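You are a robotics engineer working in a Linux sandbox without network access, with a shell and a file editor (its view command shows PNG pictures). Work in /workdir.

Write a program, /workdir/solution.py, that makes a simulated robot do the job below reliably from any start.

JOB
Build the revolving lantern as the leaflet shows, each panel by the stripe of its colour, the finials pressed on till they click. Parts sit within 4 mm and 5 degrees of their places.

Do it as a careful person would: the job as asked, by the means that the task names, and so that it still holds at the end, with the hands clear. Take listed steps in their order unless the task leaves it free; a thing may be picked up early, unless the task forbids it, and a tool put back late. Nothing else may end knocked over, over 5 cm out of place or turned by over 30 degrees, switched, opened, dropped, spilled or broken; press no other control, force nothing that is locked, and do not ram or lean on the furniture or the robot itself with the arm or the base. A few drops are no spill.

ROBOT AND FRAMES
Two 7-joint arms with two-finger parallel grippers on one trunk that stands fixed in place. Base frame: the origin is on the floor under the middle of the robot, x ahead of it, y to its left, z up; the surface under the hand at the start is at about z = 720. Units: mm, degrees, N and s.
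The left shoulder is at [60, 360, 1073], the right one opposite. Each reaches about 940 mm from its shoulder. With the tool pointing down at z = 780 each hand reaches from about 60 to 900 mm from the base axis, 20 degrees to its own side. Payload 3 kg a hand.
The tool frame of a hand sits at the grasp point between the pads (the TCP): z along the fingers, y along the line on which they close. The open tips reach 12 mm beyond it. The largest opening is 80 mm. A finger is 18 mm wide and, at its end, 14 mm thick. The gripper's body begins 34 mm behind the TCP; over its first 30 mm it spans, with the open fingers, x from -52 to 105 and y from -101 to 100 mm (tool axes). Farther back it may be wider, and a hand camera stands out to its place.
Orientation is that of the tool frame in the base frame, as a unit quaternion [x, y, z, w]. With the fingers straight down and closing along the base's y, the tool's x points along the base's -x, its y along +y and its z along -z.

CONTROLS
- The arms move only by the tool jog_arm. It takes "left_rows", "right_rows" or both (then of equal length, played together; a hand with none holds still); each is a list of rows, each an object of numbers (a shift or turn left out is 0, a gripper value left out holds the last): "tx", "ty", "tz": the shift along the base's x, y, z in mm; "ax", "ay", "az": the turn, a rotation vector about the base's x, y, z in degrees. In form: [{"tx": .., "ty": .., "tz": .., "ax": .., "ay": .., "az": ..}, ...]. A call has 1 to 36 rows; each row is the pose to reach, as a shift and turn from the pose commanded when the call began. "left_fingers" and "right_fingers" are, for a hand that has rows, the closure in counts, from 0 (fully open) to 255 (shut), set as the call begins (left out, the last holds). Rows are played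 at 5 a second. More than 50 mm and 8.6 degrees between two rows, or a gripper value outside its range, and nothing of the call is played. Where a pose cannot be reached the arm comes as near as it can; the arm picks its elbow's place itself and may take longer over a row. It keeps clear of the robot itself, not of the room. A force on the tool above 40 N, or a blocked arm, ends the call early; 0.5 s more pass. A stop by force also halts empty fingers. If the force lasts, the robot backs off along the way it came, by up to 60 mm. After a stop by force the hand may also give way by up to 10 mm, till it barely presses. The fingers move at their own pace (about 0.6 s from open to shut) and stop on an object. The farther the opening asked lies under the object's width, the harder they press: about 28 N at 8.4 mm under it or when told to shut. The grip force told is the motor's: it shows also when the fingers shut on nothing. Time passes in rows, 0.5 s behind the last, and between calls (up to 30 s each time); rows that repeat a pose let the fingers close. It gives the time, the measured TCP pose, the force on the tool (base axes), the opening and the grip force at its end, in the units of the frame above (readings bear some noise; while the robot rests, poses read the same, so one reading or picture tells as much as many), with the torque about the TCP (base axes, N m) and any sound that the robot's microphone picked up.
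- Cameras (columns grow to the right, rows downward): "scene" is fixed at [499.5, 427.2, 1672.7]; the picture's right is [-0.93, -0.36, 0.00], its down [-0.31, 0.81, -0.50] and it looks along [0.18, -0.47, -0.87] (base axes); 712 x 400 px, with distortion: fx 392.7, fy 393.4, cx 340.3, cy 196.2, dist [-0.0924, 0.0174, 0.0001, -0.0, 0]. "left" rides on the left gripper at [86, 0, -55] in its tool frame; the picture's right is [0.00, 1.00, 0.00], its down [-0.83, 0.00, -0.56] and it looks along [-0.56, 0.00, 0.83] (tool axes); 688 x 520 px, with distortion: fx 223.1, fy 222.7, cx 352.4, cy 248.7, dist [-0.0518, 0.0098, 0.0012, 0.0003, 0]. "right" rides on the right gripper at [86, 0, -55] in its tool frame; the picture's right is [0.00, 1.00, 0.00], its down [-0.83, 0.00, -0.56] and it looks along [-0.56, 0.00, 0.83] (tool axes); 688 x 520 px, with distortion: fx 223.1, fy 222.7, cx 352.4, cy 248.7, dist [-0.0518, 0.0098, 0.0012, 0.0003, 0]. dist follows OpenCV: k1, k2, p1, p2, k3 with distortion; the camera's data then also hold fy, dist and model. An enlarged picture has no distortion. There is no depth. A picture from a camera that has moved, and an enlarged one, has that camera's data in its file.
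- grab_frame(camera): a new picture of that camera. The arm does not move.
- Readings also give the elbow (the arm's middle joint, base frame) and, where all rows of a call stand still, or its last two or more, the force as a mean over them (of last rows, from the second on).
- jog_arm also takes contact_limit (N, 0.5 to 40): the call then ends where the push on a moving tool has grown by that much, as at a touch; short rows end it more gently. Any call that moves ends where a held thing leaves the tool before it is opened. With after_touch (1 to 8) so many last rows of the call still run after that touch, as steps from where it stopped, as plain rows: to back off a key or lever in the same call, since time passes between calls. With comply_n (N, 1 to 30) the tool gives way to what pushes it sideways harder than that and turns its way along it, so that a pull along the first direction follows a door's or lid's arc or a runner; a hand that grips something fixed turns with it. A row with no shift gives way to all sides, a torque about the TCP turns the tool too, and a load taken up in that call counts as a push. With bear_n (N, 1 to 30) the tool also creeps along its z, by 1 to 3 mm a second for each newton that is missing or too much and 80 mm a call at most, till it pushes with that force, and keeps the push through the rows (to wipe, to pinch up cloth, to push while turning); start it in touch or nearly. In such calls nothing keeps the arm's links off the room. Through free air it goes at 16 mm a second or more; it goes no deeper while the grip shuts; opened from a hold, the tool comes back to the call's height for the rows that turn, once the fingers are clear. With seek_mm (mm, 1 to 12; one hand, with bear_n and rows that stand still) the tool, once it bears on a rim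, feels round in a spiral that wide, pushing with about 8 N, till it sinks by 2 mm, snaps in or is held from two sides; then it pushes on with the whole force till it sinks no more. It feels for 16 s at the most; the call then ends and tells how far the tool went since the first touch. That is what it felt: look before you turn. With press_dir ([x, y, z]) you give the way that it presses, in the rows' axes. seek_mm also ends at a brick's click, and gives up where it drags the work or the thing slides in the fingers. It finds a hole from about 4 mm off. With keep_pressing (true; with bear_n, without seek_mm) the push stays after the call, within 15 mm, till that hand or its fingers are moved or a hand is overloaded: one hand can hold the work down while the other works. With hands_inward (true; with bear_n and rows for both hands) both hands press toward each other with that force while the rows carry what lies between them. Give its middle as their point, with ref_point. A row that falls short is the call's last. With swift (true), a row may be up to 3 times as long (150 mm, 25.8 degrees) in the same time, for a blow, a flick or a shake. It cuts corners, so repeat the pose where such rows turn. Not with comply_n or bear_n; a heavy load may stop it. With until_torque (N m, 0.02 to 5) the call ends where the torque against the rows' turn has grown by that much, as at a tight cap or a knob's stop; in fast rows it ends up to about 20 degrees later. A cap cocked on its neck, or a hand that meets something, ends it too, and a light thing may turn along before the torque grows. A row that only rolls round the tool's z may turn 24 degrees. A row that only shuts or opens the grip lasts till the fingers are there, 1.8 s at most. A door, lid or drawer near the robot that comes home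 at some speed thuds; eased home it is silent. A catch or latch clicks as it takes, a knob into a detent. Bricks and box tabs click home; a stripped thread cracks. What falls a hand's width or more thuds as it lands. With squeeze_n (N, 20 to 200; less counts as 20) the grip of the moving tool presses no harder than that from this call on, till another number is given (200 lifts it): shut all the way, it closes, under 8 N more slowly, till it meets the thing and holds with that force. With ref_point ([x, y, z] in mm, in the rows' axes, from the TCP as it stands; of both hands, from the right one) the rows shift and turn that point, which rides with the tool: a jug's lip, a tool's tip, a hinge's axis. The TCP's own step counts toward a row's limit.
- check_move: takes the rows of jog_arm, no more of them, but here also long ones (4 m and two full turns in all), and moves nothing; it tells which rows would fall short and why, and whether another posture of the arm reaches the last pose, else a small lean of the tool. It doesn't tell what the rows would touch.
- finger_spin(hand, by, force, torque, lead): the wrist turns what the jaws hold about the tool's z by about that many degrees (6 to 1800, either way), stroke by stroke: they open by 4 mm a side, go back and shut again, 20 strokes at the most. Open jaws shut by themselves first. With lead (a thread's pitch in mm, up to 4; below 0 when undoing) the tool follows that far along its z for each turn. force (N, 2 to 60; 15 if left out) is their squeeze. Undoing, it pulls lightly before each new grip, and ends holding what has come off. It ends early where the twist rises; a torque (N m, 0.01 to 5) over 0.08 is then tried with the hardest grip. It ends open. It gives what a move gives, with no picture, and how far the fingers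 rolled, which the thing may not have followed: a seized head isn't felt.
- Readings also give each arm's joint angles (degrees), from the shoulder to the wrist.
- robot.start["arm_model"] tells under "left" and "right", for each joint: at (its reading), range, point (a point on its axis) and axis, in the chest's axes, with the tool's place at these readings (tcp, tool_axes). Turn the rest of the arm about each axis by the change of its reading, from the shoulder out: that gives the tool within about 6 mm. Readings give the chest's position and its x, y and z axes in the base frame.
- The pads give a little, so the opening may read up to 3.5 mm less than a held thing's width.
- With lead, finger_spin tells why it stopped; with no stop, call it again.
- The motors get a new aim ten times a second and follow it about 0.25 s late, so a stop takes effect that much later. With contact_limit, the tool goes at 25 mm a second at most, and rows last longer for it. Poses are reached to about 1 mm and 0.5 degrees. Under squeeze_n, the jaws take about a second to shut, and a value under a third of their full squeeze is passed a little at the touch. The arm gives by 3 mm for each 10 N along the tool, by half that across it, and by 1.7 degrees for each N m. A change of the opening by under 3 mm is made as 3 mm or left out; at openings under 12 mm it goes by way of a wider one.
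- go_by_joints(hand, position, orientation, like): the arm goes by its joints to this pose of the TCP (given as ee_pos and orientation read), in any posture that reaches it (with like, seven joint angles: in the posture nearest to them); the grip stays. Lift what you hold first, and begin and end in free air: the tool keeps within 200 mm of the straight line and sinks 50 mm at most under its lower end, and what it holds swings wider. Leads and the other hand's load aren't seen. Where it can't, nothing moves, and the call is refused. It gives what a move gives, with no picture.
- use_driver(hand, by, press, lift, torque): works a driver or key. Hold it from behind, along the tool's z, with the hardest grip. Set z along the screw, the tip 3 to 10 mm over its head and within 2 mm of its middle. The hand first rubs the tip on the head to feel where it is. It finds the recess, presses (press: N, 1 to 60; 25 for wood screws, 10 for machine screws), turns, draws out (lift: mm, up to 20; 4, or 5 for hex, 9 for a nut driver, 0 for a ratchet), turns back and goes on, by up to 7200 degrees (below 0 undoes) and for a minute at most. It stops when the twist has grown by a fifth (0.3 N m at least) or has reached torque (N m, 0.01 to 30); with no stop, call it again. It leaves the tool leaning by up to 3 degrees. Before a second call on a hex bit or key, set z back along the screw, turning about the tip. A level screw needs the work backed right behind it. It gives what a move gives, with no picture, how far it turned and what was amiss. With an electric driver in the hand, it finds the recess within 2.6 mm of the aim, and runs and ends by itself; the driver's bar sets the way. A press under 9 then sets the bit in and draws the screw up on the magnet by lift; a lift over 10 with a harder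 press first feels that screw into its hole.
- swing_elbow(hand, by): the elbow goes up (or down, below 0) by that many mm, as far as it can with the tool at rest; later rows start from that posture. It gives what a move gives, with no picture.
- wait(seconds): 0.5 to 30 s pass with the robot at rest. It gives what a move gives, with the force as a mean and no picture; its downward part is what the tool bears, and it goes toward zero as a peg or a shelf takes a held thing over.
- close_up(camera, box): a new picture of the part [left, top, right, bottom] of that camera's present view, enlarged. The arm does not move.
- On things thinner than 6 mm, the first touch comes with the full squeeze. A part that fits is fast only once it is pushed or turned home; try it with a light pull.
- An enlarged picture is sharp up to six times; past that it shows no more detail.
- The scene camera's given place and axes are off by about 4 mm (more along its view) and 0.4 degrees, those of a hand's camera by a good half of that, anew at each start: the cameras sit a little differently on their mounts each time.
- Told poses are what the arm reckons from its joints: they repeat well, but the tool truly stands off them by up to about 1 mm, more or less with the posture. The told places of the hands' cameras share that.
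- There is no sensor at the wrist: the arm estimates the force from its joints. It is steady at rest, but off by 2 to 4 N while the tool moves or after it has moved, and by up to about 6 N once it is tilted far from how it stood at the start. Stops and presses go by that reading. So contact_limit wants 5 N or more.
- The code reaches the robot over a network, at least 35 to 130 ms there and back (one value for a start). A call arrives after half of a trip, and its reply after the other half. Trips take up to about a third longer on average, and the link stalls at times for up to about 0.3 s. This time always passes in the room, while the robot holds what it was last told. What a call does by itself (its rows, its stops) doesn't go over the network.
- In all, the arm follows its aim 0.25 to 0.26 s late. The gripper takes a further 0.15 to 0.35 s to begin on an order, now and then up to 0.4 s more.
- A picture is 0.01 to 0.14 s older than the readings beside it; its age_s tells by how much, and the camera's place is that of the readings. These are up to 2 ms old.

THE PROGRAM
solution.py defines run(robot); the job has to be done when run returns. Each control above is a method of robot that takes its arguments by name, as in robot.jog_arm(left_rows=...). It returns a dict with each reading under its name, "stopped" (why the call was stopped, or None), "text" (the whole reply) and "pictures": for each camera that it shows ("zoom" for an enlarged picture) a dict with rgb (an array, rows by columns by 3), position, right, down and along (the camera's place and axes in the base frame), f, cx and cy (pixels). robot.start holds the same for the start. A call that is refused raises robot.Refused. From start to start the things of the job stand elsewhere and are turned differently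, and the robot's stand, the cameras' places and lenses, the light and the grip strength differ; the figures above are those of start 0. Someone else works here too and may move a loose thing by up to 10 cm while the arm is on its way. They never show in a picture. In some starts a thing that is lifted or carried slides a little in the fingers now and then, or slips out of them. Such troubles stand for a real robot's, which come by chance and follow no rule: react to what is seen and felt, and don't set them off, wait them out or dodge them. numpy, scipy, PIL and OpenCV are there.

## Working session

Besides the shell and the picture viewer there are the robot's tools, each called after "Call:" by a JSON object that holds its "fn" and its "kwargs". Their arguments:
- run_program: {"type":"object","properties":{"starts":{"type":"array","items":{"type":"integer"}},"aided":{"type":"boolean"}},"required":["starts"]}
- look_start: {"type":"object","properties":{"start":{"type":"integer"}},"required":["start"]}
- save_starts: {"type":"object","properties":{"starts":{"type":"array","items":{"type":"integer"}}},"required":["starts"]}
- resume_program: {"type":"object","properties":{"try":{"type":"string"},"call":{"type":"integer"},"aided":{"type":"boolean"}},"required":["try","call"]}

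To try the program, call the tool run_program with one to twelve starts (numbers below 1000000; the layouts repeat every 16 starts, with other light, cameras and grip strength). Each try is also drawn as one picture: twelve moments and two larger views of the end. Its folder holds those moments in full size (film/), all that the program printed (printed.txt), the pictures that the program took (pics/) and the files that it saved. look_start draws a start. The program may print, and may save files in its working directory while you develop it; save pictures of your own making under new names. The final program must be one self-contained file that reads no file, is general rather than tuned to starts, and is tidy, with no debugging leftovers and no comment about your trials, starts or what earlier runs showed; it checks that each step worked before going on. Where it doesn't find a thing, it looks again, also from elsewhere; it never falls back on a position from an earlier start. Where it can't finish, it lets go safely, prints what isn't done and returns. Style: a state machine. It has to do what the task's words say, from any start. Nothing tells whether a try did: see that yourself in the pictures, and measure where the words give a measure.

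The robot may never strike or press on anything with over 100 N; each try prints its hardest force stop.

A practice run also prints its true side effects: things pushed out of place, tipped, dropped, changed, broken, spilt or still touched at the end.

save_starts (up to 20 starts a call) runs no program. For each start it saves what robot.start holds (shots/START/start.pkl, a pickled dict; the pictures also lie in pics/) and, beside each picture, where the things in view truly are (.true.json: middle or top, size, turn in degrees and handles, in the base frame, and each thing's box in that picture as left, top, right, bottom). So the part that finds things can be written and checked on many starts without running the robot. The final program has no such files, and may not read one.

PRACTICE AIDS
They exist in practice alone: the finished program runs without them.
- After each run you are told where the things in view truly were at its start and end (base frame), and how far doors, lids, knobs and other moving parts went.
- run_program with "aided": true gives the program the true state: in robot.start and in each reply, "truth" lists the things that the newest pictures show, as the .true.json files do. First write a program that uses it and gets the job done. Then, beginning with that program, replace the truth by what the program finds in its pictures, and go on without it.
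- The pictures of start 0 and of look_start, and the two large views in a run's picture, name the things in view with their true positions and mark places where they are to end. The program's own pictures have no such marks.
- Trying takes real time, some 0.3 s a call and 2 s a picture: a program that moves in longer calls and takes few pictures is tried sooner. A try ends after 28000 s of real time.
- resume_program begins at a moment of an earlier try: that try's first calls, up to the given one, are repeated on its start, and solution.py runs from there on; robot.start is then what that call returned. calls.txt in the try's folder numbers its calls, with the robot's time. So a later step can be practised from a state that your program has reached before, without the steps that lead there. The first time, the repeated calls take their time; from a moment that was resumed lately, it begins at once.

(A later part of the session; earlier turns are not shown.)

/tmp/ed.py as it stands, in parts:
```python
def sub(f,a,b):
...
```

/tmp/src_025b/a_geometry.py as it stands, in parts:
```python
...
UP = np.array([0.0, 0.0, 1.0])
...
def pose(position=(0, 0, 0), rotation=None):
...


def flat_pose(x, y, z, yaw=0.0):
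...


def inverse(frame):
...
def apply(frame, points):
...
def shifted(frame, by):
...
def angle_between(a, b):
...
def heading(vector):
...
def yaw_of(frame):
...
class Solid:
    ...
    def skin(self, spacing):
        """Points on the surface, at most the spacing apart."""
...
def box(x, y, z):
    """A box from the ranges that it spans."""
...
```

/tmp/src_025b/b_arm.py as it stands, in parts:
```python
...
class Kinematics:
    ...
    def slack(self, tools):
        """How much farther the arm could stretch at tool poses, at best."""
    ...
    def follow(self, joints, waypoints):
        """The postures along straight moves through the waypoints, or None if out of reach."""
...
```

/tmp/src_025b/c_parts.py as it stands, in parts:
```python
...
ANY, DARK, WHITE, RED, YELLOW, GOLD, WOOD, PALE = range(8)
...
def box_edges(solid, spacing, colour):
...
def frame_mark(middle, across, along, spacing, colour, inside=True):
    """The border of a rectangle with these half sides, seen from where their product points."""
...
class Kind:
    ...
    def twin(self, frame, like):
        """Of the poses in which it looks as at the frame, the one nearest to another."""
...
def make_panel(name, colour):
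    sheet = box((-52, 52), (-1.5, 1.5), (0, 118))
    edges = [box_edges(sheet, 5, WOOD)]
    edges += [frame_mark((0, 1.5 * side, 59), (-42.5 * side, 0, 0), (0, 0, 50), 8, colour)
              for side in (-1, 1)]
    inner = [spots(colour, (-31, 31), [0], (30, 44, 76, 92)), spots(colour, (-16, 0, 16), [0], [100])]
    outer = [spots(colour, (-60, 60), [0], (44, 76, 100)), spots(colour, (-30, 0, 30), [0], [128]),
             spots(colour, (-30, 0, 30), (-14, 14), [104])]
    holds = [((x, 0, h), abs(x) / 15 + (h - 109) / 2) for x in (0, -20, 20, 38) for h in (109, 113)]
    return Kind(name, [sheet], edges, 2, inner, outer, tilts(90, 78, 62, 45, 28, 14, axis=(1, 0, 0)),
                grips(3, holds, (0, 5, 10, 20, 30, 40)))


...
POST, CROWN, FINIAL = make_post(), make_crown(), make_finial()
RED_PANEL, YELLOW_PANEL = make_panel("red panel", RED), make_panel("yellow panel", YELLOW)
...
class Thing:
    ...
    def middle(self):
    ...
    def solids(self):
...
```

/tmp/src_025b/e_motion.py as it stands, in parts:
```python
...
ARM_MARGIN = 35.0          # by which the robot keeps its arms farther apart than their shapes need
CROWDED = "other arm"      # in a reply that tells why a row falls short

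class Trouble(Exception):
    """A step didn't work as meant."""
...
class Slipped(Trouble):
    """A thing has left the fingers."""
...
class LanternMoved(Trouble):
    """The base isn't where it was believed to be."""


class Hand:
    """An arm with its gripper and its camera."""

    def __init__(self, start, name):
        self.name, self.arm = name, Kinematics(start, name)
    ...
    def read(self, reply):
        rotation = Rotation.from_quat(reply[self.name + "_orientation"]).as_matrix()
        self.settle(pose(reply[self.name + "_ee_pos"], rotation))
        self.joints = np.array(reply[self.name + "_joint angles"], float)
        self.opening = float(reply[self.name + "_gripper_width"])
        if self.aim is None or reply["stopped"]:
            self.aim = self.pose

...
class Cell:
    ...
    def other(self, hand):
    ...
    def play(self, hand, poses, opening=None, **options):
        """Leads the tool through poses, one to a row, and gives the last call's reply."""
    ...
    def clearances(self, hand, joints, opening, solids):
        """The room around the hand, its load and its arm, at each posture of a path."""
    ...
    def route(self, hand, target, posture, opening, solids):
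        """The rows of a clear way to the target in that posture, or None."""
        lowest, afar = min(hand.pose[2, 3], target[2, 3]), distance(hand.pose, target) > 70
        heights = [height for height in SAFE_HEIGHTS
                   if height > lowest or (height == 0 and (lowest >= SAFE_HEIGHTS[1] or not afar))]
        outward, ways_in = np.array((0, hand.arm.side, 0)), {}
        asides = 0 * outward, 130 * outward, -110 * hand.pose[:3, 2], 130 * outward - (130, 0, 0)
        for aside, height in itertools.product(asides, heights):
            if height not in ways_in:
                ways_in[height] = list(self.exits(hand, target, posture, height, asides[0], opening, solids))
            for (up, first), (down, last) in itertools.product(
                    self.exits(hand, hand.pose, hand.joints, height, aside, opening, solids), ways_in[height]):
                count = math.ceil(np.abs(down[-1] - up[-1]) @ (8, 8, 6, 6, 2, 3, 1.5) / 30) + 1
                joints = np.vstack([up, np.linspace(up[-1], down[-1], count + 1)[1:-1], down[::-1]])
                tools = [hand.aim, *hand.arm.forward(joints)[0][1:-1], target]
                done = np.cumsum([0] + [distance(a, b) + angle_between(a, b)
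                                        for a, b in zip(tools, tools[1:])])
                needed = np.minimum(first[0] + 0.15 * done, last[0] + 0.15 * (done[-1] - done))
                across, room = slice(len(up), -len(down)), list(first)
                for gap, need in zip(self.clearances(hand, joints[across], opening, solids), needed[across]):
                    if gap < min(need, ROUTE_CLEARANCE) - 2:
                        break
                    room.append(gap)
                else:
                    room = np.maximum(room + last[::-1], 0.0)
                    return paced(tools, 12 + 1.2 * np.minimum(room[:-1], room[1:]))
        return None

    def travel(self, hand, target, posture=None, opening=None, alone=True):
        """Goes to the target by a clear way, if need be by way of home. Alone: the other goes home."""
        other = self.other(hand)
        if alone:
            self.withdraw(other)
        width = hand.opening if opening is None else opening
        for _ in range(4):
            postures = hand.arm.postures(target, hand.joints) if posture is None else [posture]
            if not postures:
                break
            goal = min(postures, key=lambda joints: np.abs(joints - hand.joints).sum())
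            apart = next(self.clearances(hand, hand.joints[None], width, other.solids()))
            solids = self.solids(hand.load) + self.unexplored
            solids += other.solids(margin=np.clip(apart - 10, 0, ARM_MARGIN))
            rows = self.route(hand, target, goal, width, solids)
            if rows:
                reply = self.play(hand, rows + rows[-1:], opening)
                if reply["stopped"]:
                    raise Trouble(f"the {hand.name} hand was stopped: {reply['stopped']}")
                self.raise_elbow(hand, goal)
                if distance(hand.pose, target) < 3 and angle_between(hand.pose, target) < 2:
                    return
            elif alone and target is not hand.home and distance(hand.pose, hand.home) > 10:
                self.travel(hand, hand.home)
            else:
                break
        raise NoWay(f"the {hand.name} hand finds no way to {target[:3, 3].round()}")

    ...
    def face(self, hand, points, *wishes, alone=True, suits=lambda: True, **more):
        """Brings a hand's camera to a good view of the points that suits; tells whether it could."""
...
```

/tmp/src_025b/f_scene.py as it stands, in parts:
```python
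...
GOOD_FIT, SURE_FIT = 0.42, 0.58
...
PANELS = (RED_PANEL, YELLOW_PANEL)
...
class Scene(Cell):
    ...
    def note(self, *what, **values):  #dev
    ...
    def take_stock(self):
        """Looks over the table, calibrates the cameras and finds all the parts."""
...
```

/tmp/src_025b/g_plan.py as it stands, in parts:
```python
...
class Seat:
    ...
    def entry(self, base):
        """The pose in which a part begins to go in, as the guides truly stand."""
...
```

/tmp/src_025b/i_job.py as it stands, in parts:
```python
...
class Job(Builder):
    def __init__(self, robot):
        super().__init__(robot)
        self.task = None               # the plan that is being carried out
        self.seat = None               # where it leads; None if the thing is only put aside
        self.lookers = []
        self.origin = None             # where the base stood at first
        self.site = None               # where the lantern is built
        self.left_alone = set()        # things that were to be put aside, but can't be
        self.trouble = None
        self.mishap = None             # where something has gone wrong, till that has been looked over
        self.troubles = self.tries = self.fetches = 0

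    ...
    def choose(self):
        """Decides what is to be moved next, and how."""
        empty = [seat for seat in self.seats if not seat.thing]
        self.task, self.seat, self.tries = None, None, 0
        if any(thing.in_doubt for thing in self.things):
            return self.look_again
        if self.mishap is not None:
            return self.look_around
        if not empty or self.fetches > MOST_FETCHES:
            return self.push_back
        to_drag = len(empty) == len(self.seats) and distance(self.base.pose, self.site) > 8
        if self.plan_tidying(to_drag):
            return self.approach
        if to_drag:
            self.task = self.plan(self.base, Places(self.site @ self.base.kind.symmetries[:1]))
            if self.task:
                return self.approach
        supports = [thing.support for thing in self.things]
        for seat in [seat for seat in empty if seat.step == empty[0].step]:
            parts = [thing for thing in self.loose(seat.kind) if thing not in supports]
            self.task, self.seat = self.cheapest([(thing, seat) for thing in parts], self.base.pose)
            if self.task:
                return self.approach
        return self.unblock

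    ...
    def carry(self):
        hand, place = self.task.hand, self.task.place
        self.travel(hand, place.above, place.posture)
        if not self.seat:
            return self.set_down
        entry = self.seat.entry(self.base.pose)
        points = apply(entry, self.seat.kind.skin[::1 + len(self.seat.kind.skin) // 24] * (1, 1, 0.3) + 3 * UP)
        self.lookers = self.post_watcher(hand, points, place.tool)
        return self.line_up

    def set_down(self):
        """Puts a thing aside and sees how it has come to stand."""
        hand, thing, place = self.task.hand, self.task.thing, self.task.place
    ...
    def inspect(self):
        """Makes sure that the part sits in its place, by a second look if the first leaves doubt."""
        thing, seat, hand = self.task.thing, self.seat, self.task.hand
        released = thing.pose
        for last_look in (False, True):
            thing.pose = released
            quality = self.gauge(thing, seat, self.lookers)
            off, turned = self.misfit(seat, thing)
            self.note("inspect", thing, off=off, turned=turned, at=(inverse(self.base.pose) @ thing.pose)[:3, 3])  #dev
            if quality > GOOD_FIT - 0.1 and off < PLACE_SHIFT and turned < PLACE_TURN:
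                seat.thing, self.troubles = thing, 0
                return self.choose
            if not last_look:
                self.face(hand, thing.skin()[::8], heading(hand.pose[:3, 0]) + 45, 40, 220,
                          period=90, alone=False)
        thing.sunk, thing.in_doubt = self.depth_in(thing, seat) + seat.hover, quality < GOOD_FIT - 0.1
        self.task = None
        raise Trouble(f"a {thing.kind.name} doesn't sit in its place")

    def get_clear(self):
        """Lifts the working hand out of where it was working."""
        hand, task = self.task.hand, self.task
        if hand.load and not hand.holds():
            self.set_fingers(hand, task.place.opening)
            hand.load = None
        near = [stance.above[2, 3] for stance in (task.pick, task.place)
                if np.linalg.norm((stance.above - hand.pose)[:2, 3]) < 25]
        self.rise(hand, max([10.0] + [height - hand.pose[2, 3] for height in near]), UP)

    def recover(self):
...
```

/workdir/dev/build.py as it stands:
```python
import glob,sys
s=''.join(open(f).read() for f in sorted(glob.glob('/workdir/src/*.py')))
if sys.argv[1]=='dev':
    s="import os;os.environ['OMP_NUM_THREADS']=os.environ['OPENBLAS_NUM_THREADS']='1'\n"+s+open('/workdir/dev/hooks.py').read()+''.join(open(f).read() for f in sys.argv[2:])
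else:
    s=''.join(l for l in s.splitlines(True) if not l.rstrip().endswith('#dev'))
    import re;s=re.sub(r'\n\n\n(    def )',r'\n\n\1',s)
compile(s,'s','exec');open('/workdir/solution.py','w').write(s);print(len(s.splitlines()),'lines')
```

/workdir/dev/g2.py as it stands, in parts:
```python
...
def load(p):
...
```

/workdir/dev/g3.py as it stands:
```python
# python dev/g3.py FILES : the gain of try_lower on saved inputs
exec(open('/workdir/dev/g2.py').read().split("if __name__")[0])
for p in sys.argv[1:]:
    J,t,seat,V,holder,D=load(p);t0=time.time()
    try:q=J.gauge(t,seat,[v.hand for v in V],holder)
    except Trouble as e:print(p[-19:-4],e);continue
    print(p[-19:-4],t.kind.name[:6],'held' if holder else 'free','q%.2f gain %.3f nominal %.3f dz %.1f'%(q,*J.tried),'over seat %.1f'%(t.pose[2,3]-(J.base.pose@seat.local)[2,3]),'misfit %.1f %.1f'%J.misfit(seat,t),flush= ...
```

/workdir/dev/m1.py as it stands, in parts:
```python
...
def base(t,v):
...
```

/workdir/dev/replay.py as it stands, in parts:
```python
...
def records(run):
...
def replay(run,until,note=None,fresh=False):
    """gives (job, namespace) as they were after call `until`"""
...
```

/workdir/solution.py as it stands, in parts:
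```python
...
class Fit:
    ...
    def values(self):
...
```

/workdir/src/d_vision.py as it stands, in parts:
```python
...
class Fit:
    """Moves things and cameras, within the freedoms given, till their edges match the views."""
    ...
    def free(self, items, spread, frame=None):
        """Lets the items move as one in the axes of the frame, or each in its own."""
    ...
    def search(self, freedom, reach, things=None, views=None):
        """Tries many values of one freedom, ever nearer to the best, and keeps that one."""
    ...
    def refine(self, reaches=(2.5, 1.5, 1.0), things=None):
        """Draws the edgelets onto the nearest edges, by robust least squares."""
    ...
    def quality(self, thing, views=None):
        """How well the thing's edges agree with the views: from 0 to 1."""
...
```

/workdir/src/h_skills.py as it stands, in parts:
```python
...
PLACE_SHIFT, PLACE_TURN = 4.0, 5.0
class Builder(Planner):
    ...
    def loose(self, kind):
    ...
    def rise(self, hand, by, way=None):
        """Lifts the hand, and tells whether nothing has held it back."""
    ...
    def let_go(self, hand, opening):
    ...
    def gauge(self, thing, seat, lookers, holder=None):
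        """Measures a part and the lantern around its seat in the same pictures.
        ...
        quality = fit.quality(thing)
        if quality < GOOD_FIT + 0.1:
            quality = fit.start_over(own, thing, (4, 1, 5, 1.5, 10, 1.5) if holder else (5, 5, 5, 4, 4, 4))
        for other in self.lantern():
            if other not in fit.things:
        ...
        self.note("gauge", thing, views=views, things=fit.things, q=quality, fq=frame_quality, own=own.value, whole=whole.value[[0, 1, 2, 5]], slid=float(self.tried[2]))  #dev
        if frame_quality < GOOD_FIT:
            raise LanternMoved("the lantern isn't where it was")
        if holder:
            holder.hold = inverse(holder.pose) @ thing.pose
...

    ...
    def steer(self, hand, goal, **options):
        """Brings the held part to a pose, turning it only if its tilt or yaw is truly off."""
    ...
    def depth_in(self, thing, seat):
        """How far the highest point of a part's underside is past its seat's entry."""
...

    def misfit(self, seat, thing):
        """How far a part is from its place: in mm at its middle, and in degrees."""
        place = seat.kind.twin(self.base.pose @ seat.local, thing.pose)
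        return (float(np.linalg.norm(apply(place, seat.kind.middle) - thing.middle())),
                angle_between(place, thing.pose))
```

```bash
cd /workdir && cat > /tmp/t2.py <<'E'
exec(open('/workdir/dev/g2.py').read().split("if __name__")[0])
P=[p for p in sorted(glob.glob('/tmp/gauge/*'))]
P=[p for p in P if 'panel' in (lambda D:D['kinds'][D['thing']])(pickle.load(open(p,'rb'))) and ('start67' in p or 'start45' in p)][::2]
S=[]
for p in P:
    J,t,seat,V,holder,D=load(p)
    if not holder:continue
    J.gauge(t,seat,[v.hand for v in V],holder);S.append((J,t,V,t.pose.copy(),[v.pose for v in V]))
print(len(S))
sheet_=box((-52,52),(-1.5,1.5),(0,118))
for hw,hh in eval(sys.argv[1]):
    for K,c in((RED_PANEL,RED),(YELLOW_PANEL,YELLOW)):
        K.edges=np.vstack([box_edges(sheet_,5,WOOD)]+[frame_mark((0,1.5*s,59),(-hw*s,0,0),(0,0,hh),8,c) for s in(-1,1)])
    Q=[]
    for J,t,V,p0,vp in S:
        t.pose=p0;fit=Fit(V,[t],J.solids(t))
        for v,x in zip(V,vp):v.pose=fit.starts[v]=x
        own=fit.free([t],(2,2,2,1,1,1),pose(t.middle()));fit.search(own,4.);fit.refine();Q.append(fit.quality(t,V[1:]))
    print(hw,hh,'%.3f'%np.mean(Q),np.round(np.array(Q)*100))
E
python /tmp/t2.py "[(42.5,50),(43,50),(43.5,50),(44,50),(42,50)]" > /tmp/o1 & python /tmp/t2.py "[(43,50.5),(43,51),(44,51),(43.5,50.5),(43,49.5)]" >/tmp/o2; wait; cat /tmp/o1 /tmp/o2
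```

```text
9
42.5 50 0.625 [64. 63. 62. 67. 63. 55. 62. 63. 64.]
43 50 0.689 [71. 70. 71. 75. 66. 52. 70. 71. 73.]
43.5 50 0.671 [69. 68. 71. 75. 63. 49. 66. 70. 71.]
44 50 0.587 [60. 59. 61. 68. 56. 45. 57. 61. 61.]
42 50 0.575 [58. 58. 57. 61. 57. 52. 55. 60. 59.]
9
43 50.5 0.698 [72. 71. 72. 75. 68. 54. 71. 71. 74.]
43 51 0.727 [76. 74. 74. 77. 71. 59. 73. 74. 75.]
44 51 0.615 [64. 62. 64. 69. 59. 50. 61. 63. 62.]
43.5 50.5 0.675 [69. 68. 72. 75. 63. 51. 68. 71. 71.]
43 49.5 0.684 [72. 70. 71. 75. 67. 45. 70. 71. 74.]
```

```bash
cd /workdir && python /tmp/t2.py "[(43.2,51),(43.2,51.5),(43,51.5),(43,52),(43.3,52)]" > /tmp/o1 & python /tmp/t2.py "[(43.4,51.2),(43.4,51.6),(42.8,51.3),(43.2,52.5),(43.2,51.25)]" >/tmp/o2; wait; cat /tmp/o1 /tmp/o2
```

```text
9
43.2 51 0.729 [76. 74. 76. 79. 70. 56. 74. 75. 76.]
43.2 51.5 0.770 [79. 78. 80. 84. 75. 61. 78. 78. 80.]
43 51.5 0.769 [79. 78. 79. 83. 76. 65. 77. 77. 79.]
43 52 0.798 [81. 79. 82. 87. 77. 68. 78. 80. 86.]
43.3 52 0.793 [80. 79. 84. 88. 75. 63. 78. 81. 86.]
9
43.4 51.2 0.730 [76. 74. 77. 80. 70. 56. 74. 75. 75.]
43.4 51.6 0.760 [78. 77. 81. 84. 72. 59. 76. 77. 80.]
42.8 51.3 0.733 [76. 74. 73. 77. 74. 65. 74. 72. 73.]
43.2 52.5 0.775 [79. 78. 82. 86. 74. 57. 77. 80. 84.]
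43.2 51.25 0.749 [78. 76. 78. 81. 72. 59. 76. 77. 77.]
```

```bash
cd /workdir && python - <<'E'
exec(open('/workdir/dev/ed.py').read())
sub('c_parts.py','(-42.5 * side, 0, 0), (0, 0, 50), 8, colour)','(-43.1 * side, 0, 0), (0, 0, 52.1), 6, colour)')
E
python dev/g3.py $(ls /tmp/gauge/025_start67_{395,428,458,511,539}* /tmp/gauge/022_start45_{354,382,409,437}* /tmp/gauge/022_start55_{341,773,800}*)
sed -i 's/for hw,hh in eval/for hw,hh,a,b in eval/; s/K.edges=np.vstack(\[box_edges(sheet_/K.edges=np.vstack([box_edges(box((-a,a),(-1.5,1.5),(59-b,59+b))/; s/(0,0,hh),8,c/(0,0,hh),6,c/; s/print(hw,hh,/print(hw,hh,a,b,/' /tmp/t2.py
python /tmp/t2.py "[(43.1,52.1,52,59),(43.1,52.1,51.6,59),(43.1,52.1,52.4,59),(43.1,52.1,51.2,59)]" > /tmp/o1 & python /tmp/t2.py "[(43.1,52.1,52,58.6),(43.1,52.1,52,59.4),(43.1,52.1,52,59.8),(43.1,52.1,52.8,59)]" >/tmp/o2; wait; cat /tmp/o1 /tmp/o2
```

```text
022_start45_354 red pa free q0.67 gain 0.000 nominal -0.002 dz 0.0 over seat -0.1 misfit 0.4 0.8
022_start45_382 yellow free q0.80 gain 0.000 nominal -0.050 dz 0.0 over seat 0.3 misfit 0.6 0.4
022_start45_409 yellow free q0.64 gain 0.000 nominal -0.024 dz 0.0 over seat 1.1 misfit 1.2 0.6
022_start45_437 red pa free q0.85 gain 0.000 nominal -0.000 dz -0.0 over seat 0.6 misfit 0.8 0.3
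022_start55_341 red pa free q0.68 gain 0.000 nominal 0.004 dz 0.1 over seat -0.2 misfit 1.4 0.6
022_start55_773 yellow free q0.70 gain 0.000 nominal 0.002 dz 0.0 over seat 0.0 misfit 0.9 0.7
022_start55_800 yellow free q0.67 gain -0.034 nominal -0.032 dz 0.0 over seat 2.7 misfit 2.9 0.4
025_start67_395 red pa free q0.64 gain 0.052 nominal 0.000 dz -9.9 over seat -0.0 misfit 1.2 0.3
025_start67_428 yellow free q0.78 gain -0.028 nominal -0.356 dz 0.0 over seat 2.3 misfit 4.3 5.5
025_start67_458 yellow free q0.79 gain 0.000 nominal 0.001 dz -0.0 over seat 0.4 misfit 0.7 0.2
025_start67_511 yellow free q0.68 gain 0.125 nominal 0.022 dz 0.2 over seat 2.6 misfit 2.8 0.7
025_start67_539 red pa free q0.86 gain 0.000 nominal 0.001 dz -0.0 over seat 0.4 misfit 0.6 0.4
9
43.1 52.1 52 59 0.820 [80. 79. 84. 88. 79. 80. 78. 81. 87.]
43.1 52.1 51.6 59 0.765 [74. 75. 76. 82. 79. 76. 73. 71. 82.]
43.1 52.1 52.4 59 0.753 [74. 74. 79. 84. 72. 71. 72. 75. 78.]
43.1 52.1 51.2 59 0.660 [61. 63. 65. 84. 70. 63. 60. 59. 69.]
9
43.1 52.1 52 58.6 0.802 [78. 78. 83. 87. 77. 78. 76. 82. 83.]
43.1 52.1 52 59.4 0.805 [80. 79. 82. 85. 79. 80. 78. 75. 86.]
43.1 52.1 52 59.8 0.767 [78. 76. 77. 78. 76. 78. 76. 70. 81.]
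43.1 52.1 52.8 59 0.634 [62. 60. 67. 72. 61. 60. 60. 64. 65.]
```

```bash
cd /workdir && python - <<'E'
exec(open('/workdir/dev/ed.py').read())
sub('e_motion.py','''    """The base isn't where it was believed to be."""
''','''    """The base isn't where it was believed to be."""


class Bumped(LanternMoved):
    """A hand has met something on a way that was believed to be clear."""
    weight = 3
''')
sub('e_motion.py','CROWDED = "other arm" ','BUMP = 14.0                # N; more than the reading of the force is ever off by\nCROWDED = "other arm" ')
sub('e_motion.py','''        self.opening = float(reply[self.name + "_gripper_width"])
''','''        self.opening = float(reply[self.name + "_gripper_width"])
        self.force = float(np.linalg.norm(reply[self.name + "_ft_force"]))
''')
sub('e_motion.py','''                needed = np.minimum(first[0] + 0.15 * done, last[0] + 0.15 * (done[-1] - done))
''','''                needed = np.min([np.minimum(gap + 0.7 * far, max(gap, 0) + 0.15 * far)
                                 for gap, far in ((first[0], done), (last[0], done[-1] - done))], 0)
''')
sub('e_motion.py','''            apart = next(self.clearances(hand, hand.joints[None], width, other.solids()))
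            solids = self.solids(hand.load) + self.unexplored
            solids += other.solids(margin=np.clip(apart - 10, 0, ARM_MARGIN))
            rows = self.route(hand, target, goal, width, solids)
            if rows:
                reply = self.play(hand, rows + rows[-1:], opening)
                if reply["stopped"]:
                    raise Trouble(f"the {hand.name} hand was stopped: {reply['stopped']}")
''','''            apart = list(self.clearances(hand, np.array([hand.joints, goal]), width, other.solids()))
            solids = self.solids(hand.load) + self.unexplored
            solids += other.solids(margin=np.clip(min(apart) - 10, 0, ARM_MARGIN))
            rows = apart[1] > 5 and self.route(hand, target, goal, width, solids)
            if rows:
                if self.play(hand, rows + rows[-1:], opening)["stopped"] or hand.force > BUMP:
                    raise Bumped(f"the {hand.name} hand has met something on its way")
''')
sub('h_skills.py','''        if frame_quality < GOOD_FIT:
''','''        if frame_quality < (SURE_FIT + 0.04 if np.linalg.norm(whole.value) > 3 else GOOD_FIT):
''')
sub('h_skills.py','''    def misfit(self, seat, thing):
        """How far a part is from its place: in mm at its middle, and in degrees."""
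        place = seat.kind.twin(self.base.pose @ seat.local, thing.pose)
        return (float(np.linalg.norm(apply(place, seat.kind.middle) - thing.middle())),
                angle_between(place, thing.pose))
''','''    def misfit(self, seat, thing):
        """How far a part is from its place, as a share of the shift or the turn that is allowed."""
        place = seat.kind.twin(self.base.pose @ seat.local, thing.pose)
        self.off = (float(np.linalg.norm(apply(place, seat.kind.middle) - thing.middle())), angle_between(place, thing.pose))  #dev
        return max(np.linalg.norm(apply(place, seat.kind.middle) - thing.middle()) / PLACE_SHIFT,
                   angle_between(place, thing.pose) / PLACE_TURN)
''')
sub('i_job.py','''        empty = [seat for seat in self.seats if not seat.thing]
        self.task, self.seat, self.tries = None, None, 0
        if any(thing.in_doubt for thing in self.things):
            return self.look_again
        if self.mishap is not None:
            return self.look_around
''','''        self.task, self.seat, self.tries = None, None, 0
        if any(thing.in_doubt for thing in self.things):
            return self.look_again
        if self.mishap is not None:
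            return self.look_around
        for seat in self.seats:
            if not seat.thing and seat.kind is not FINIAL:
                seat.thing = next((part for part in self.loose(seat.kind) if self.misfit(seat, part) < 0.75), None)
        empty = [seat for seat in self.seats if not seat.thing]
''')
sub('i_job.py','''        hand, place = self.task.hand, self.task.place
        self.travel(hand, place.above, place.posture)
        if not self.seat:
''','''        """Brings the part over its place; over a seat so high that it may have slid in the fingers."""
        hand, place = self.task.hand, self.task.place
        above, posture = place.above, place.posture
        for higher in [shifted(above, by * UP) for by in (6, 12, 18) if self.seat]:
            path = hand.arm.follow(posture, [higher])
            if path is not None and hand.arm.slack(higher) > 0:
                above, posture = higher, path[-1]
        self.travel(hand, above, posture)
        if not self.seat:
''')
sub('i_job.py','''            entry = self.seat.entry(self.base.pose)
            self.steer(hand, shifted(entry, (thing.pose[2, 3] - entry[2, 3]) * UP), contact_limit=force)
        raise Trouble(f"a {thing.kind.name} sticks in its seat")
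''','''            entry = self.seat.entry(self.base.pose)
            yaw = yaw_of(thing.pose if thing.kind is POST else entry)
            self.steer(hand, flat_pose(*entry[:2, 3], thing.pose[2, 3], yaw), contact_limit=force)
        if self.depth_in(thing, self.seat) > min(15.0, self.seat.depth / 2):
            return self.release
        raise Trouble(f"a {thing.kind.name} sticks in its seat")
''')
sub('i_job.py','''            off, turned = self.misfit(seat, thing)
            self.note("inspect", thing, off=off, turned=turned, at=(inverse(self.base.pose) @ thing.pose)[:3, 3])  #dev
            if quality > GOOD_FIT - 0.1 and off < PLACE_SHIFT and turned < PLACE_TURN:
''','''            self.misfit(seat, thing)  #dev
            self.note("inspect", thing, off=self.off[0], turned=self.off[1], at=(inverse(self.base.pose) @ thing.pose)[:3, 3])  #dev
            if quality > GOOD_FIT - 0.1 and self.misfit(seat, thing) < 1:
''')
sub('i_job.py','''                self.face(hand, thing.skin()[::8], heading(hand.pose[:3, 0]) + 45, 40, 220,
                          period=90, alone=False)
''','''                self.face(hand, thing.skin()[::8], heading(hand.pose[:3, 0]) + 45, 40, 220, period=90,
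                          alone=False, keep_off=self.other(hand).solids(margin=ARM_MARGIN))
''')
sub('i_job.py','''        self.task = None
        raise Trouble(f"a {thing.kind.name} doesn't sit in its place")
''','''        self.task, self.base.in_doubt = None, True
        raise Trouble(f"a {thing.kind.name} doesn't sit in its place")
''')
sub('i_job.py','''        """Lifts the working hand out of where it was working."""''','''        """Lifts the working hand out of where it was working; what is held fast there is let go."""''')
sub('i_job.py','''        self.rise(hand, max([10.0] + [height - hand.pose[2, 3] for height in near]), UP)
''','''        if not self.rise(hand, max([10.0] + [height - hand.pose[2, 3] for height in near]), UP) and hand.load:
            self.let_go(hand, task.place.opening)
''')
E
sed -i "s/'misfit %.1f %.1f'%J.misfit(seat,t)/'misfit %.2f'%J.misfit(seat,t)/" dev/g3.py
python - <<'E'
exec(open('/workdir/dev/replay.py').read())
# force at the end of unguarded moves in earlier runs
F=[]
for d in sorted(glob.glob('/workdir/runs/02[25]*')):
    for i,x in enumerate([x for x in records(os.path.basename(d))[1:] if not isinstance(x[2],str)]):
        nm,k,rep=x
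        if nm=='jog_arm' and 'contact_limit' not in k:
            h='left' if 'left_rows' in k else 'right'
            if len(k[h+'_rows'])>6:F.append((np.linalg.norm(rep[h+'_ft_force']),os.path.basename(d),i+1))
F.sort(reverse=True);print(len(F));print([(round(a,1),b[-2:],c) for a,b,c in F[:40]])
E
cat dev/droptest.py; grep -n "def yaw_of" -A4 src/a_geometry.py
```

```text
2362
[(np.float64(31.6), '67', 396), (np.float64(24.6), '57', 331), (np.float64(10.1), '57', 321), (np.float64(7.7), '57', 72), (np.float64(7.1), '63', 206), (np.float64(6.7), '70', 190), (np.float64(6.2), '63', 129), (np.float64(6.1), '58', 60), (np.float64(6.0), '67', 439), (np.float64(6.0), '58', 49), (np.float64(5.9), '63', 340), (np.float64(5.9), '67', 295), (np.float64(5.7), '70', 549), (np.float64(5.5), '67', 269), (np.float64(5.5), '46', 152), (np.float64(5.5), '52', 53), (np.float64(5.4), '45', 229), (np.float64(5.4), '57', 333), (np.float64(5.4), '56', 517), (np.float64(5.3), '70', 431), (np.float64(5.3), '60', 194), (np.float64(5.2), '63', 459), (np.float64(5.2), '63', 232), (np.float64(5.2), '63', 529), (np.float64(5.2), '57', 285), (np.float64(5.2), '63', 93), (np.float64(5.1), '52', 78), (np.float64(5.1), '67', 58), (np.float64(5.1), '70', 404), (np.float64(5.0), '67', 243), (np.float64(5.0), '67', 376), (np.float64(5.0), '46', 60), (np.float64(4.9), '67', 492), (np.float64(4.9), '57', 251), (np.float64(4.9), '71', 306), (np.float64(4.9), '52', 227), (np.float64(4.9), '60', 40), (np.float64(4.8), '71', 145), (np.float64(4.8), '49', 225), (np.float64(4.8), '63', 367)]

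KINDS=[POST,POST,SPINDLE,TEA_LIGHT]
_Job=Job
class Job(_Job):
    def survey(self):
        self.take_stock();self.origin=self.site=self.base.pose
        self.rng=np.random.default_rng(int(abs(self.robot.start['pictures']['scene']['position'][0]*1000)))
        self.kind=KINDS[self.rng.integers(len(KINDS))];self.drops=0;self.arm_drop=False
        self.seats=[s for s in self.seats if s.kind is self.kind][-1:];self.part=None
        print('TEST',self.kind.name);return self.choose
    def loose(self,kind):
        if sys._getframe(1).f_code.co_name=='choose' and kind is not self.kind:return []
        all_=super().loose(kind)
        return [self.part] if kind is self.kind and self.part and sys._getframe(1).f_code.co_name in('choose','unblock') else all_
    def carry(self):
        if self.seat:
            if self.drops:print('RECOVERED',self.drops)
            self.part=self.task.thing;self.troubles=0
            if self.drops>=3 and self.seat.guides:self.seats=[];return self.finish
            self.arm_drop=self.drops<3
        return super().carry()
    def play(self,hand,poses,opening=None,**k):
        if getattr(self,'arm_drop',0) and hand.load and len(poses)>3:
            self.arm_drop=False;self.drops+=1
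            super().play(hand,poses[:int(self.rng.integers(1,max(2,len(poses)*0.75)))])
            super().play(hand,[hand.aim]*3,hand.opening+8);hand.grip_width=200
            raise Slipped('DROP %d at %s'%(self.drops,(hand.load.middle()-self.origin[:3,3]).round()))
        return super().play(hand,poses,opening,**k)
    def push_back(self):return self.finish
import sys
78:def yaw_of(frame):
79-    return heading(frame[:3, 0])
80-
81-
82-def tilt_of(frame):
```

```bash
cd /workdir && sed -i 's/^BUMP = 14.0 /BUMP = 12.0 /' src/e_motion.py && python dev/build.py dev && python - <<'E'
exec(open('/workdir/dev/replay.py').read())
import re
for d in sorted(glob.glob('/workdir/runs/0*')):
    if not os.path.exists(d+'/replies.pkl') or 'KINDS=' in open(d+'/solution.py').read():continue
    R=[x for x in records(os.path.basename(d))[1:] if not isinstance(x[2],str)]
    for i,(nm,k,rep) in enumerate(R):
        if 'left the tool' in (rep.get('stopped') or ''):
            h='left' if 'left_rows' in k else 'right'
            j=max(a for a in range(i) if R[a][1].get(h+'_fingers')==255)
            w=R[j][2][h+'_gripper_width'];p0=np.array(R[j][2][h+'_ee_pos']);p=np.array(rep[h+'_ee_pos'])
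            prev=[x for x in R[:i] if h+'_ee_pos' in x[2]][-1][2];end=np.array(prev[h+'_ee_pos'])+list(k[h+'_rows'][-1].values())[:3]
            print(os.path.basename(d),i+1,'w',w,rep['stopped'][11:18],'of',len(k[h+'_rows']),'calls since grip',i-j,'t %.1f'%(rep['time_s']-R[j][2]['time_s']),'from',p0,'at',p-p0,'goal',end-p0)
E
```

```text
2717 lines
017_start24 98 w 24.4 row 5 ( of 13 calls since grip 1 t 2.0 from [800.4 -29.8 771.8] at [-16.6  -2.    2.8] goal [-46.   -0.9   0. ]
018_start17 262 w 18.9 row 9 ( of 18 calls since grip 2 t 5.6 from [665.3 219.5 859.7] at [  75.  -195.6  205.4] goal [  47.6 -407.3   40.7]
019_start36 197 w 18.8 row 4 ( of 15 calls since grip 2 t 3.5 from [614.   20.4 861.9] at [ 51.2 -25.6  78.2] goal [ 202.4 -143.2   40. ]
019_start37 472 w 25.4 row 5 ( of 5 calls since grip 1 t 2.0 from [749.3  91.2 750.4] at [ 0.2  0.4 35.9] goal [-0.1  0.  40. ]
022_start45 74 w 16.6 row 2 ( of 3 calls since grip 4 t 11.0 from [ 698.6 -181.3  747.5] at [-11.9 -78.4  28.4] goal [-11.8 -78.8  14.7]
022_start48 60 w 24.4 row 5 ( of 17 calls since grip 2 t 3.9 from [650.1 -72.5 750.1] at [-17.1 -22.8 103.5] goal [-70.4 -97.6  38.4]
022_start50 422 w 25.1 row 5 ( of 5 calls since grip 1 t 2.1 from [699.6 291.8 749.5] at [ 0.2 -0.2 39.7] goal [-0.1  0.  40. ]
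022_start52 37 w 16.2 row 12  of 23 calls since grip 2 t 5.1 from [ 631.9 -245.3  750. ] at [-30.4  13.  101.1] goal [-53.   33.2 105.4]
022_start53 236 w 18.7 row 12  of 19 calls since grip 2 t 5.8 from [664.4  70.2 861.4] at [ 125.7 -141.   157.1] goal [ 157.9 -193.3   40.4]
022_start55 34 w 16.0 row 16  of 18 calls since grip 2 t 6.0 from [645.5  15.  749.4] at [-66.5 -32.  101.2] goal [-72.3 -35.1  44. ]
025_start56 250 w 18.5 row 8 ( of 19 calls since grip 2 t 5.2 from [665.  219.2 861.7] at [  81.  -121.5  150.7] goal [ 147.2 -308.    39.3]
025_start57 200 w 11.9 row 7 ( of 14 calls since grip 2 t 4.7 from [ 903.4 -476.9  804.4] at [-31.1 143.8 173.2] goal [-136.1  346.9  132.9]
025_start62 285 w 18.8 row 5 ( of 5 calls since grip 1 t 2.3 from [665.4 170.3 860.5] at [ 0.4 -0.2 41.6] goal [ 0.  -0.1 40. ]
025_start67 465 w 2.5 row 18  of 20 calls since grip 2 t 7.5 from [ 761.6 -373.5  837.4] at [ -0.8 224.6 182.2] goal [ -6.8 246.7 182.1]
025_start70 72 w 16.5 row 9 ( of 25 calls since grip 2 t 4.5 from [ 706.2 -123.3  747.1] at [-14.3 -89.1 110. ] goal [ -78.4 -237.1   41. ]
```

Call:
{"fn": "run_program", "kwargs": {"starts": [57,67]}}

```text
start 57: the program ran to its end; ended at 904 s after 555 calls; force stops 0; side effects: none; picture: runs/026_start57/film.png
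truly, at the start (base frame, mm): lantern post middle [665.0, 220.0, 811.0], turned -90.0 degrees; red lantern panel middle [832.0, -355.0, 791.0], turned -90.0 degrees; lantern post middle [665.0, 170.0, 811.0], turned -90.0 degrees; yellow lantern panel middle [767.0, -355.0, 791.0], turned -90.0 degrees; lantern post middle [665.0, 120.0, 811.0], turned -90.0 degrees; red lantern panel middle [767.0, -492.0, 791.0], turned -90.0 degrees; lantern post middle [665.0, 70.0, 811.0], turned -90.0 degrees; yellow lantern panel middle [832.0, -492.0, 791.0], turned -90.0 degrees; battery tea light middle [898.0, -261.0, 749.0], turned 175.0 degrees; battery tea light middle [588.0, -349.0, 737.0], turned 75.0 degrees; lantern spindle middle [665.0, 270.0, 791.0], turned -90.0 degrees; carp carousel middle [905.0, -477.0, 766.0], turned 30.0 degrees; lantern crown middle [810.0, 140.0, 744.0], turned -90.0 degrees; gilt finial middle [660.0, -40.0, 744.0], turned -90.0 degrees; gilt finial middle [660.0, -100.0, 744.0], turned -90.0 degrees; gilt finial middle [701.0, -129.0, 741.0], turned 115.0 degrees
truly, at the end (base frame, mm): lantern post middle [751.0, -187.0, 819.0], turned -90.0 degrees; red lantern panel middle [752.0, -130.0, 819.0], turned -90.0 degrees; lantern post middle [751.0, -72.0, 819.0], turned 0.0 degrees; yellow lantern panel middle [808.0, -73.0, 819.0], turned 180.0 degrees; lantern post middle [867.0, -72.0, 819.0], turned 180.0 degrees; red lantern panel middle [867.0, -129.0, 819.0], turned -90.0 degrees; lantern post middle [867.0, -187.0, 819.0], turned -180.0 degrees; yellow lantern panel middle [808.0, -186.0, 819.0], turned 0.0 degrees; battery tea light middle [809.0, -159.0, 771.0], turned -176.0 degrees; battery tea light middle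 [809.0, -99.0, 771.0], turned 96.0 degrees; lantern spindle middle [809.0, -130.0, 798.0], turned -91.0 degrees; carp carousel middle [808.0, -130.0, 838.0], turned -43.0 degrees; lantern crown middle [809.0, -129.0, 884.0], turned -90.0 degrees; gilt finial middle [751.0, -72.0, 901.0], turned -114.0 degrees; gilt finial middle [867.0, -187.0, 901.0], turned -95.0 degrees; gilt finial middle [751.0, -187.0, 901.0], turned -166.0 degrees
The lantern is built.

start 67: the program ran to its end; ended at 1190 s after 647 calls; force stops 0; side effects: none; picture: runs/026_start67/film.png
truly, at the start (base frame, mm): lantern post middle [665.0, 270.0, 811.0], turned -90.0 degrees; red lantern panel middle [832.0, -305.0, 791.0], turned -90.0 degrees; lantern post middle [665.0, 220.0, 811.0], turned -90.0 degrees; yellow lantern panel middle [767.0, -305.0, 791.0], turned -90.0 degrees; lantern post middle [665.0, 170.0, 811.0], turned -90.0 degrees; red lantern panel middle [767.0, -442.0, 791.0], turned -90.0 degrees; lantern post middle [665.0, 120.0, 811.0], turned -90.0 degrees; yellow lantern panel middle [832.0, -442.0, 791.0], turned -90.0 degrees; battery tea light middle [886.0, -260.0, 749.0], turned 8.0 degrees; battery tea light middle [915.0, -482.0, 749.0], turned -155.0 degrees; lantern spindle middle [665.0, 320.0, 791.0], turned -90.0 degrees; carp carousel middle [635.0, -457.0, 766.0], turned -55.0 degrees; lantern crown middle [810.0, 190.0, 744.0], turned -90.0 degrees; gilt finial middle [696.0, 24.0, 741.0], turned 133.0 degrees; gilt finial middle [690.0, -31.0, 741.0], turned -167.0 degrees; gilt finial middle [681.0, -120.0, 741.0], turned -166.0 degrees
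truly, at the end (base frame, mm): lantern post middle [751.0, -139.0, 819.0], turned -90.0 degrees; red lantern panel middle [866.0, -81.0, 819.0], turned -90.0 degrees; lantern post middle [751.0, -23.0, 819.0], turned 0.0 degrees; yellow lantern panel middle [808.0, -24.0, 819.0], turned -180.0 degrees; lantern post middle [867.0, -23.0, 819.0], turned -180.0 degrees; red lantern panel middle [752.0, -81.0, 819.0], turned 90.0 degrees; lantern post middle [867.0, -138.0, 819.0], turned -180.0 degrees; yellow lantern panel middle [809.0, -138.0, 819.0], turned -180.0 degrees; battery tea light middle [809.0, -111.0, 771.0], turned 120.0 degrees; lantern spindle middle [809.0, -81.0, 798.0], turned -76.0 degrees; carp carousel middle [809.0, -81.0, 838.0], turned -26.0 degrees; lantern crown middle [809.0, -81.0, 884.0], turned -91.0 degrees; gilt finial middle [751.0, -139.0, 901.0], turned 165.0 degrees; gilt finial middle [867.0, -138.0, 901.0], turned -164.0 degrees; gilt finial middle [751.0, -23.0, 901.0], turned -165.0 degrees; gilt finial middle [867.0, -23.0, 901.0], turned 166.0 degrees
The lantern is built.
```

```bash
cd /workdir && python dev/sum.py 026; grep -h "gauge" runs/026*/log.txt | awk '$NF!="0.00" && ($NF>1 || $NF<-1)'; cat > dev/paneldrop.py <<'E'

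KINDS=None
_Job=Job
class Job(_Job):
    """drops panels one after another, at random moments of their way to the lantern, and looks for them"""
    def survey(self):
        self.take_stock();self.origin=self.site=self.base.pose
        self.rng=np.random.default_rng(int(abs(self.robot.start['pictures']['scene']['position'][0]*1000)))
        seats=[s for s in self.seats if s.kind in PANELS];self.seats=[seats[self.rng.integers(1,4)]];self.drops=0;self.arm_drop=False
        return self.choose
    def plan_tidying(self,d):return False
    def carry(self):
        if self.seat and self.drops:print('RECOVERED');self.seats=[];return self.finish
        self.arm_drop=bool(self.seat);return super().carry()
    def loose(self,kind):
        return [self.part] if self.drops and kind is self.part.kind and sys._getframe(1).f_code.co_name in('choose','unblock') else super().loose(kind)
    def play(self,hand,poses,opening=None,**k):
        if getattr(self,'arm_drop',0) and hand.load and len(poses)>3:
            self.arm_drop=False;self.drops+=1;self.part=hand.load
            super().play(hand,poses[:int(self.rng.integers(1,max(2,len(poses)*0.9)))])
            super().play(hand,[hand.aim]*3,hand.opening+8);hand.grip_width=200
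            raise Slipped('DROP %d at %s'%(self.drops,(hand.load.middle()-self.origin[:3,3]).round()))
        return super().play(hand,poses,opening,**k)
    def unblock(self):
        if self.drops:return self.finish
        return super().unblock()
    def push_back(self):return self.finish
import sys
E
python dev/build.py dev dev/paneldrop.py
```

```text
== 026_start57 end t=904 real=1905 cpu=90
   #77 task base [-0. 0.1 14. ] tilt 0 right c1.1 to [-44. 0. 0.] tilt 0
     #82 push off [-56. 0.6 2.3] way [-43.7 0.4 -0. ] F [6.1 0. 6.3]
  #88 task tea light [-222.6 -218.7 4.8] tilt 0 right c1.4 to [-41.1 31.4 22.5] tilt 0
     #98 gauge q 0.44 fq 0.68 own [-0.3 0.9 -0.2 -0.8 -0.8 -0.1] whole [-0.2 0.2 0.2 0.1] slid 0.00
  #113 task tea light [ 88.4 -132.2 16.2] tilt 0 right c12.7 to [-41.9 -30.4 23.4] tilt 0
     #124 gauge q 0.42 fq 0.66 own [ 1. 1. -2.2 -0.4 0.7 0.1] whole [ 0.1 -0.1 -0.5 0.1] slid 0.00
   #166 task carousel [ 94.7 -347. 33.4] tilt 1 right c19.1 to [-41.3 1.6 72. ] tilt 0
  #278 task post [-145.5 350.8 78.8] tilt 0 right c2.7 to [-99.7 -56.7 7.6] tilt 0
     #281 confirm quality 0.66 moved [ 3.4 -0.8 -0.2]
  #359 task yellow panel [ 20.9 -362.6 57.1] tilt 2 right c3.9 to [-42.2 -57.8 28.7] tilt 0
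     #362 confirm quality 0.40 moved [ 0.8 0.7 -0.1]
  #513 task finial [-184. 10.4 12.9] tilt 0 right c0.5 to [-99.2 -57.3 155.8] tilt 0
     #537 push way [40.5 -0.9 -0. ] yaw 0.01
     #546 push way [ 4.1 -0.5 -0. ] yaw -0.16
     #554 push way [ 0.3 -0.9 0. ] yaw 0.06
     #555 PRINT The lantern is built.
   tasks 22 snaps 4 max off 1.8 turned 2.9 min q 0.42
== 026_start67 end t=1190 real=2325 cpu=267
  #28 task finial [-129.6 -39.8 8.8] tilt 86 left c12.6 to [-183.1 130.3 2. ] tilt 8
     #30 confirm quality 0.72 moved [-0.2 3.2 1.2]
  #42 task finial [-120.5 49. 8.5] tilt 87 left c13.9 to [-183.1 130.3 2. ] tilt 8
     #45 confirm quality 0.70 moved [-0.1 3.4 1.3]
   #56 task finial [-120.6 52.4 9.8] tilt 88 left c15.9 to [-182.8 -19.7 2.1] tilt 8
   #94 task base [-0. 0.1 14. ] tilt 0 right c1.6 to [-44. 0. 0.] tilt 0
     #100 push off [-55.5 -1. 1.8] way [-43.8 -0.5 -0. ] F [9.3 0.5 6. ]
     #106 unblock
   #106 task yellow panel [ 21.6 -362.1 59.1] tilt 2 right c5.7 to [ -13.1 -412. 1. ] tilt 12
     #126 found red panel [ -48.9 -361.8 58.6] tilt 5 q 0.81
     #135 found yellow panel [ -32.5 -412.2 56.2] tilt 18 q 0.83
   #135 task tea light [ 104.9 -402.1 16.9] tilt 0 right c16.2 to [-42.4 30.1 22. ] tilt 0
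     #137 confirm quality 0.02 moved [ 0.4 -0.8 -0.5]
     #147 found tea light [ 59.1 -363.5 14.8] tilt 1 q 0.86
  #147 task tea light [ 59.1 -363.5 14.8] tilt 1 right c8.2 to [-42.4 30.1 22. ] tilt 0
     #172 unblock
   #172 task red panel [ 21.8 -224.7 59.6] tilt 2 right c5.3 to [ -12.9 -174.5 1.4] tilt 12
     #195 found red panel [ -32.7 -172.7 56.1] tilt 18 q 0.85
     #204 found yellow panel [ -48.7 -224.5 58.8] tilt 5 q 0.81
  #605 task finial [-184. -160.3 13. ] tilt 0 right c0.4 to [-100.1 -58.1 156.2] tilt 0
     #629 push way [42.5 0.5 0. ] yaw 0.41
     #638 push way [3.6 0.5 0. ] yaw 0.13
     #646 push way [0.4 0.4 0. ] yaw 0.17
     #647 PRINT The lantern is built.
   tasks 28 snaps 4 max off 2.2 turned 2.5 min q 0.59
#224 gauge q 0.74 fq 0.75 own [ 0.5  0.5  0.1 -0.1 -0.1  2.9] whole [-0.   0.  -0.2 -0. ] slid 2.45
#305 gauge q 0.72 fq 0.68 own [ 0.5 -0.6  0.2 -0.   0.2  0.3] whole [-0.3 -0.5 -0.1 -0. ] slid 1.94
#359 gauge q 0.77 fq 0.73 own [-0.3 -0.5  0.2  0.  -0.   0.1] whole [ 0.2  0.4  0.8 -0.1] slid 2.59
#422 gauge q 0.64 fq 0.75 own [ 0.9 -0.4  0.1 -0.   0.2 -0.1] whole [ 0.4 -0.5  0.  -0.2] slid -9.54
2745 lines
```

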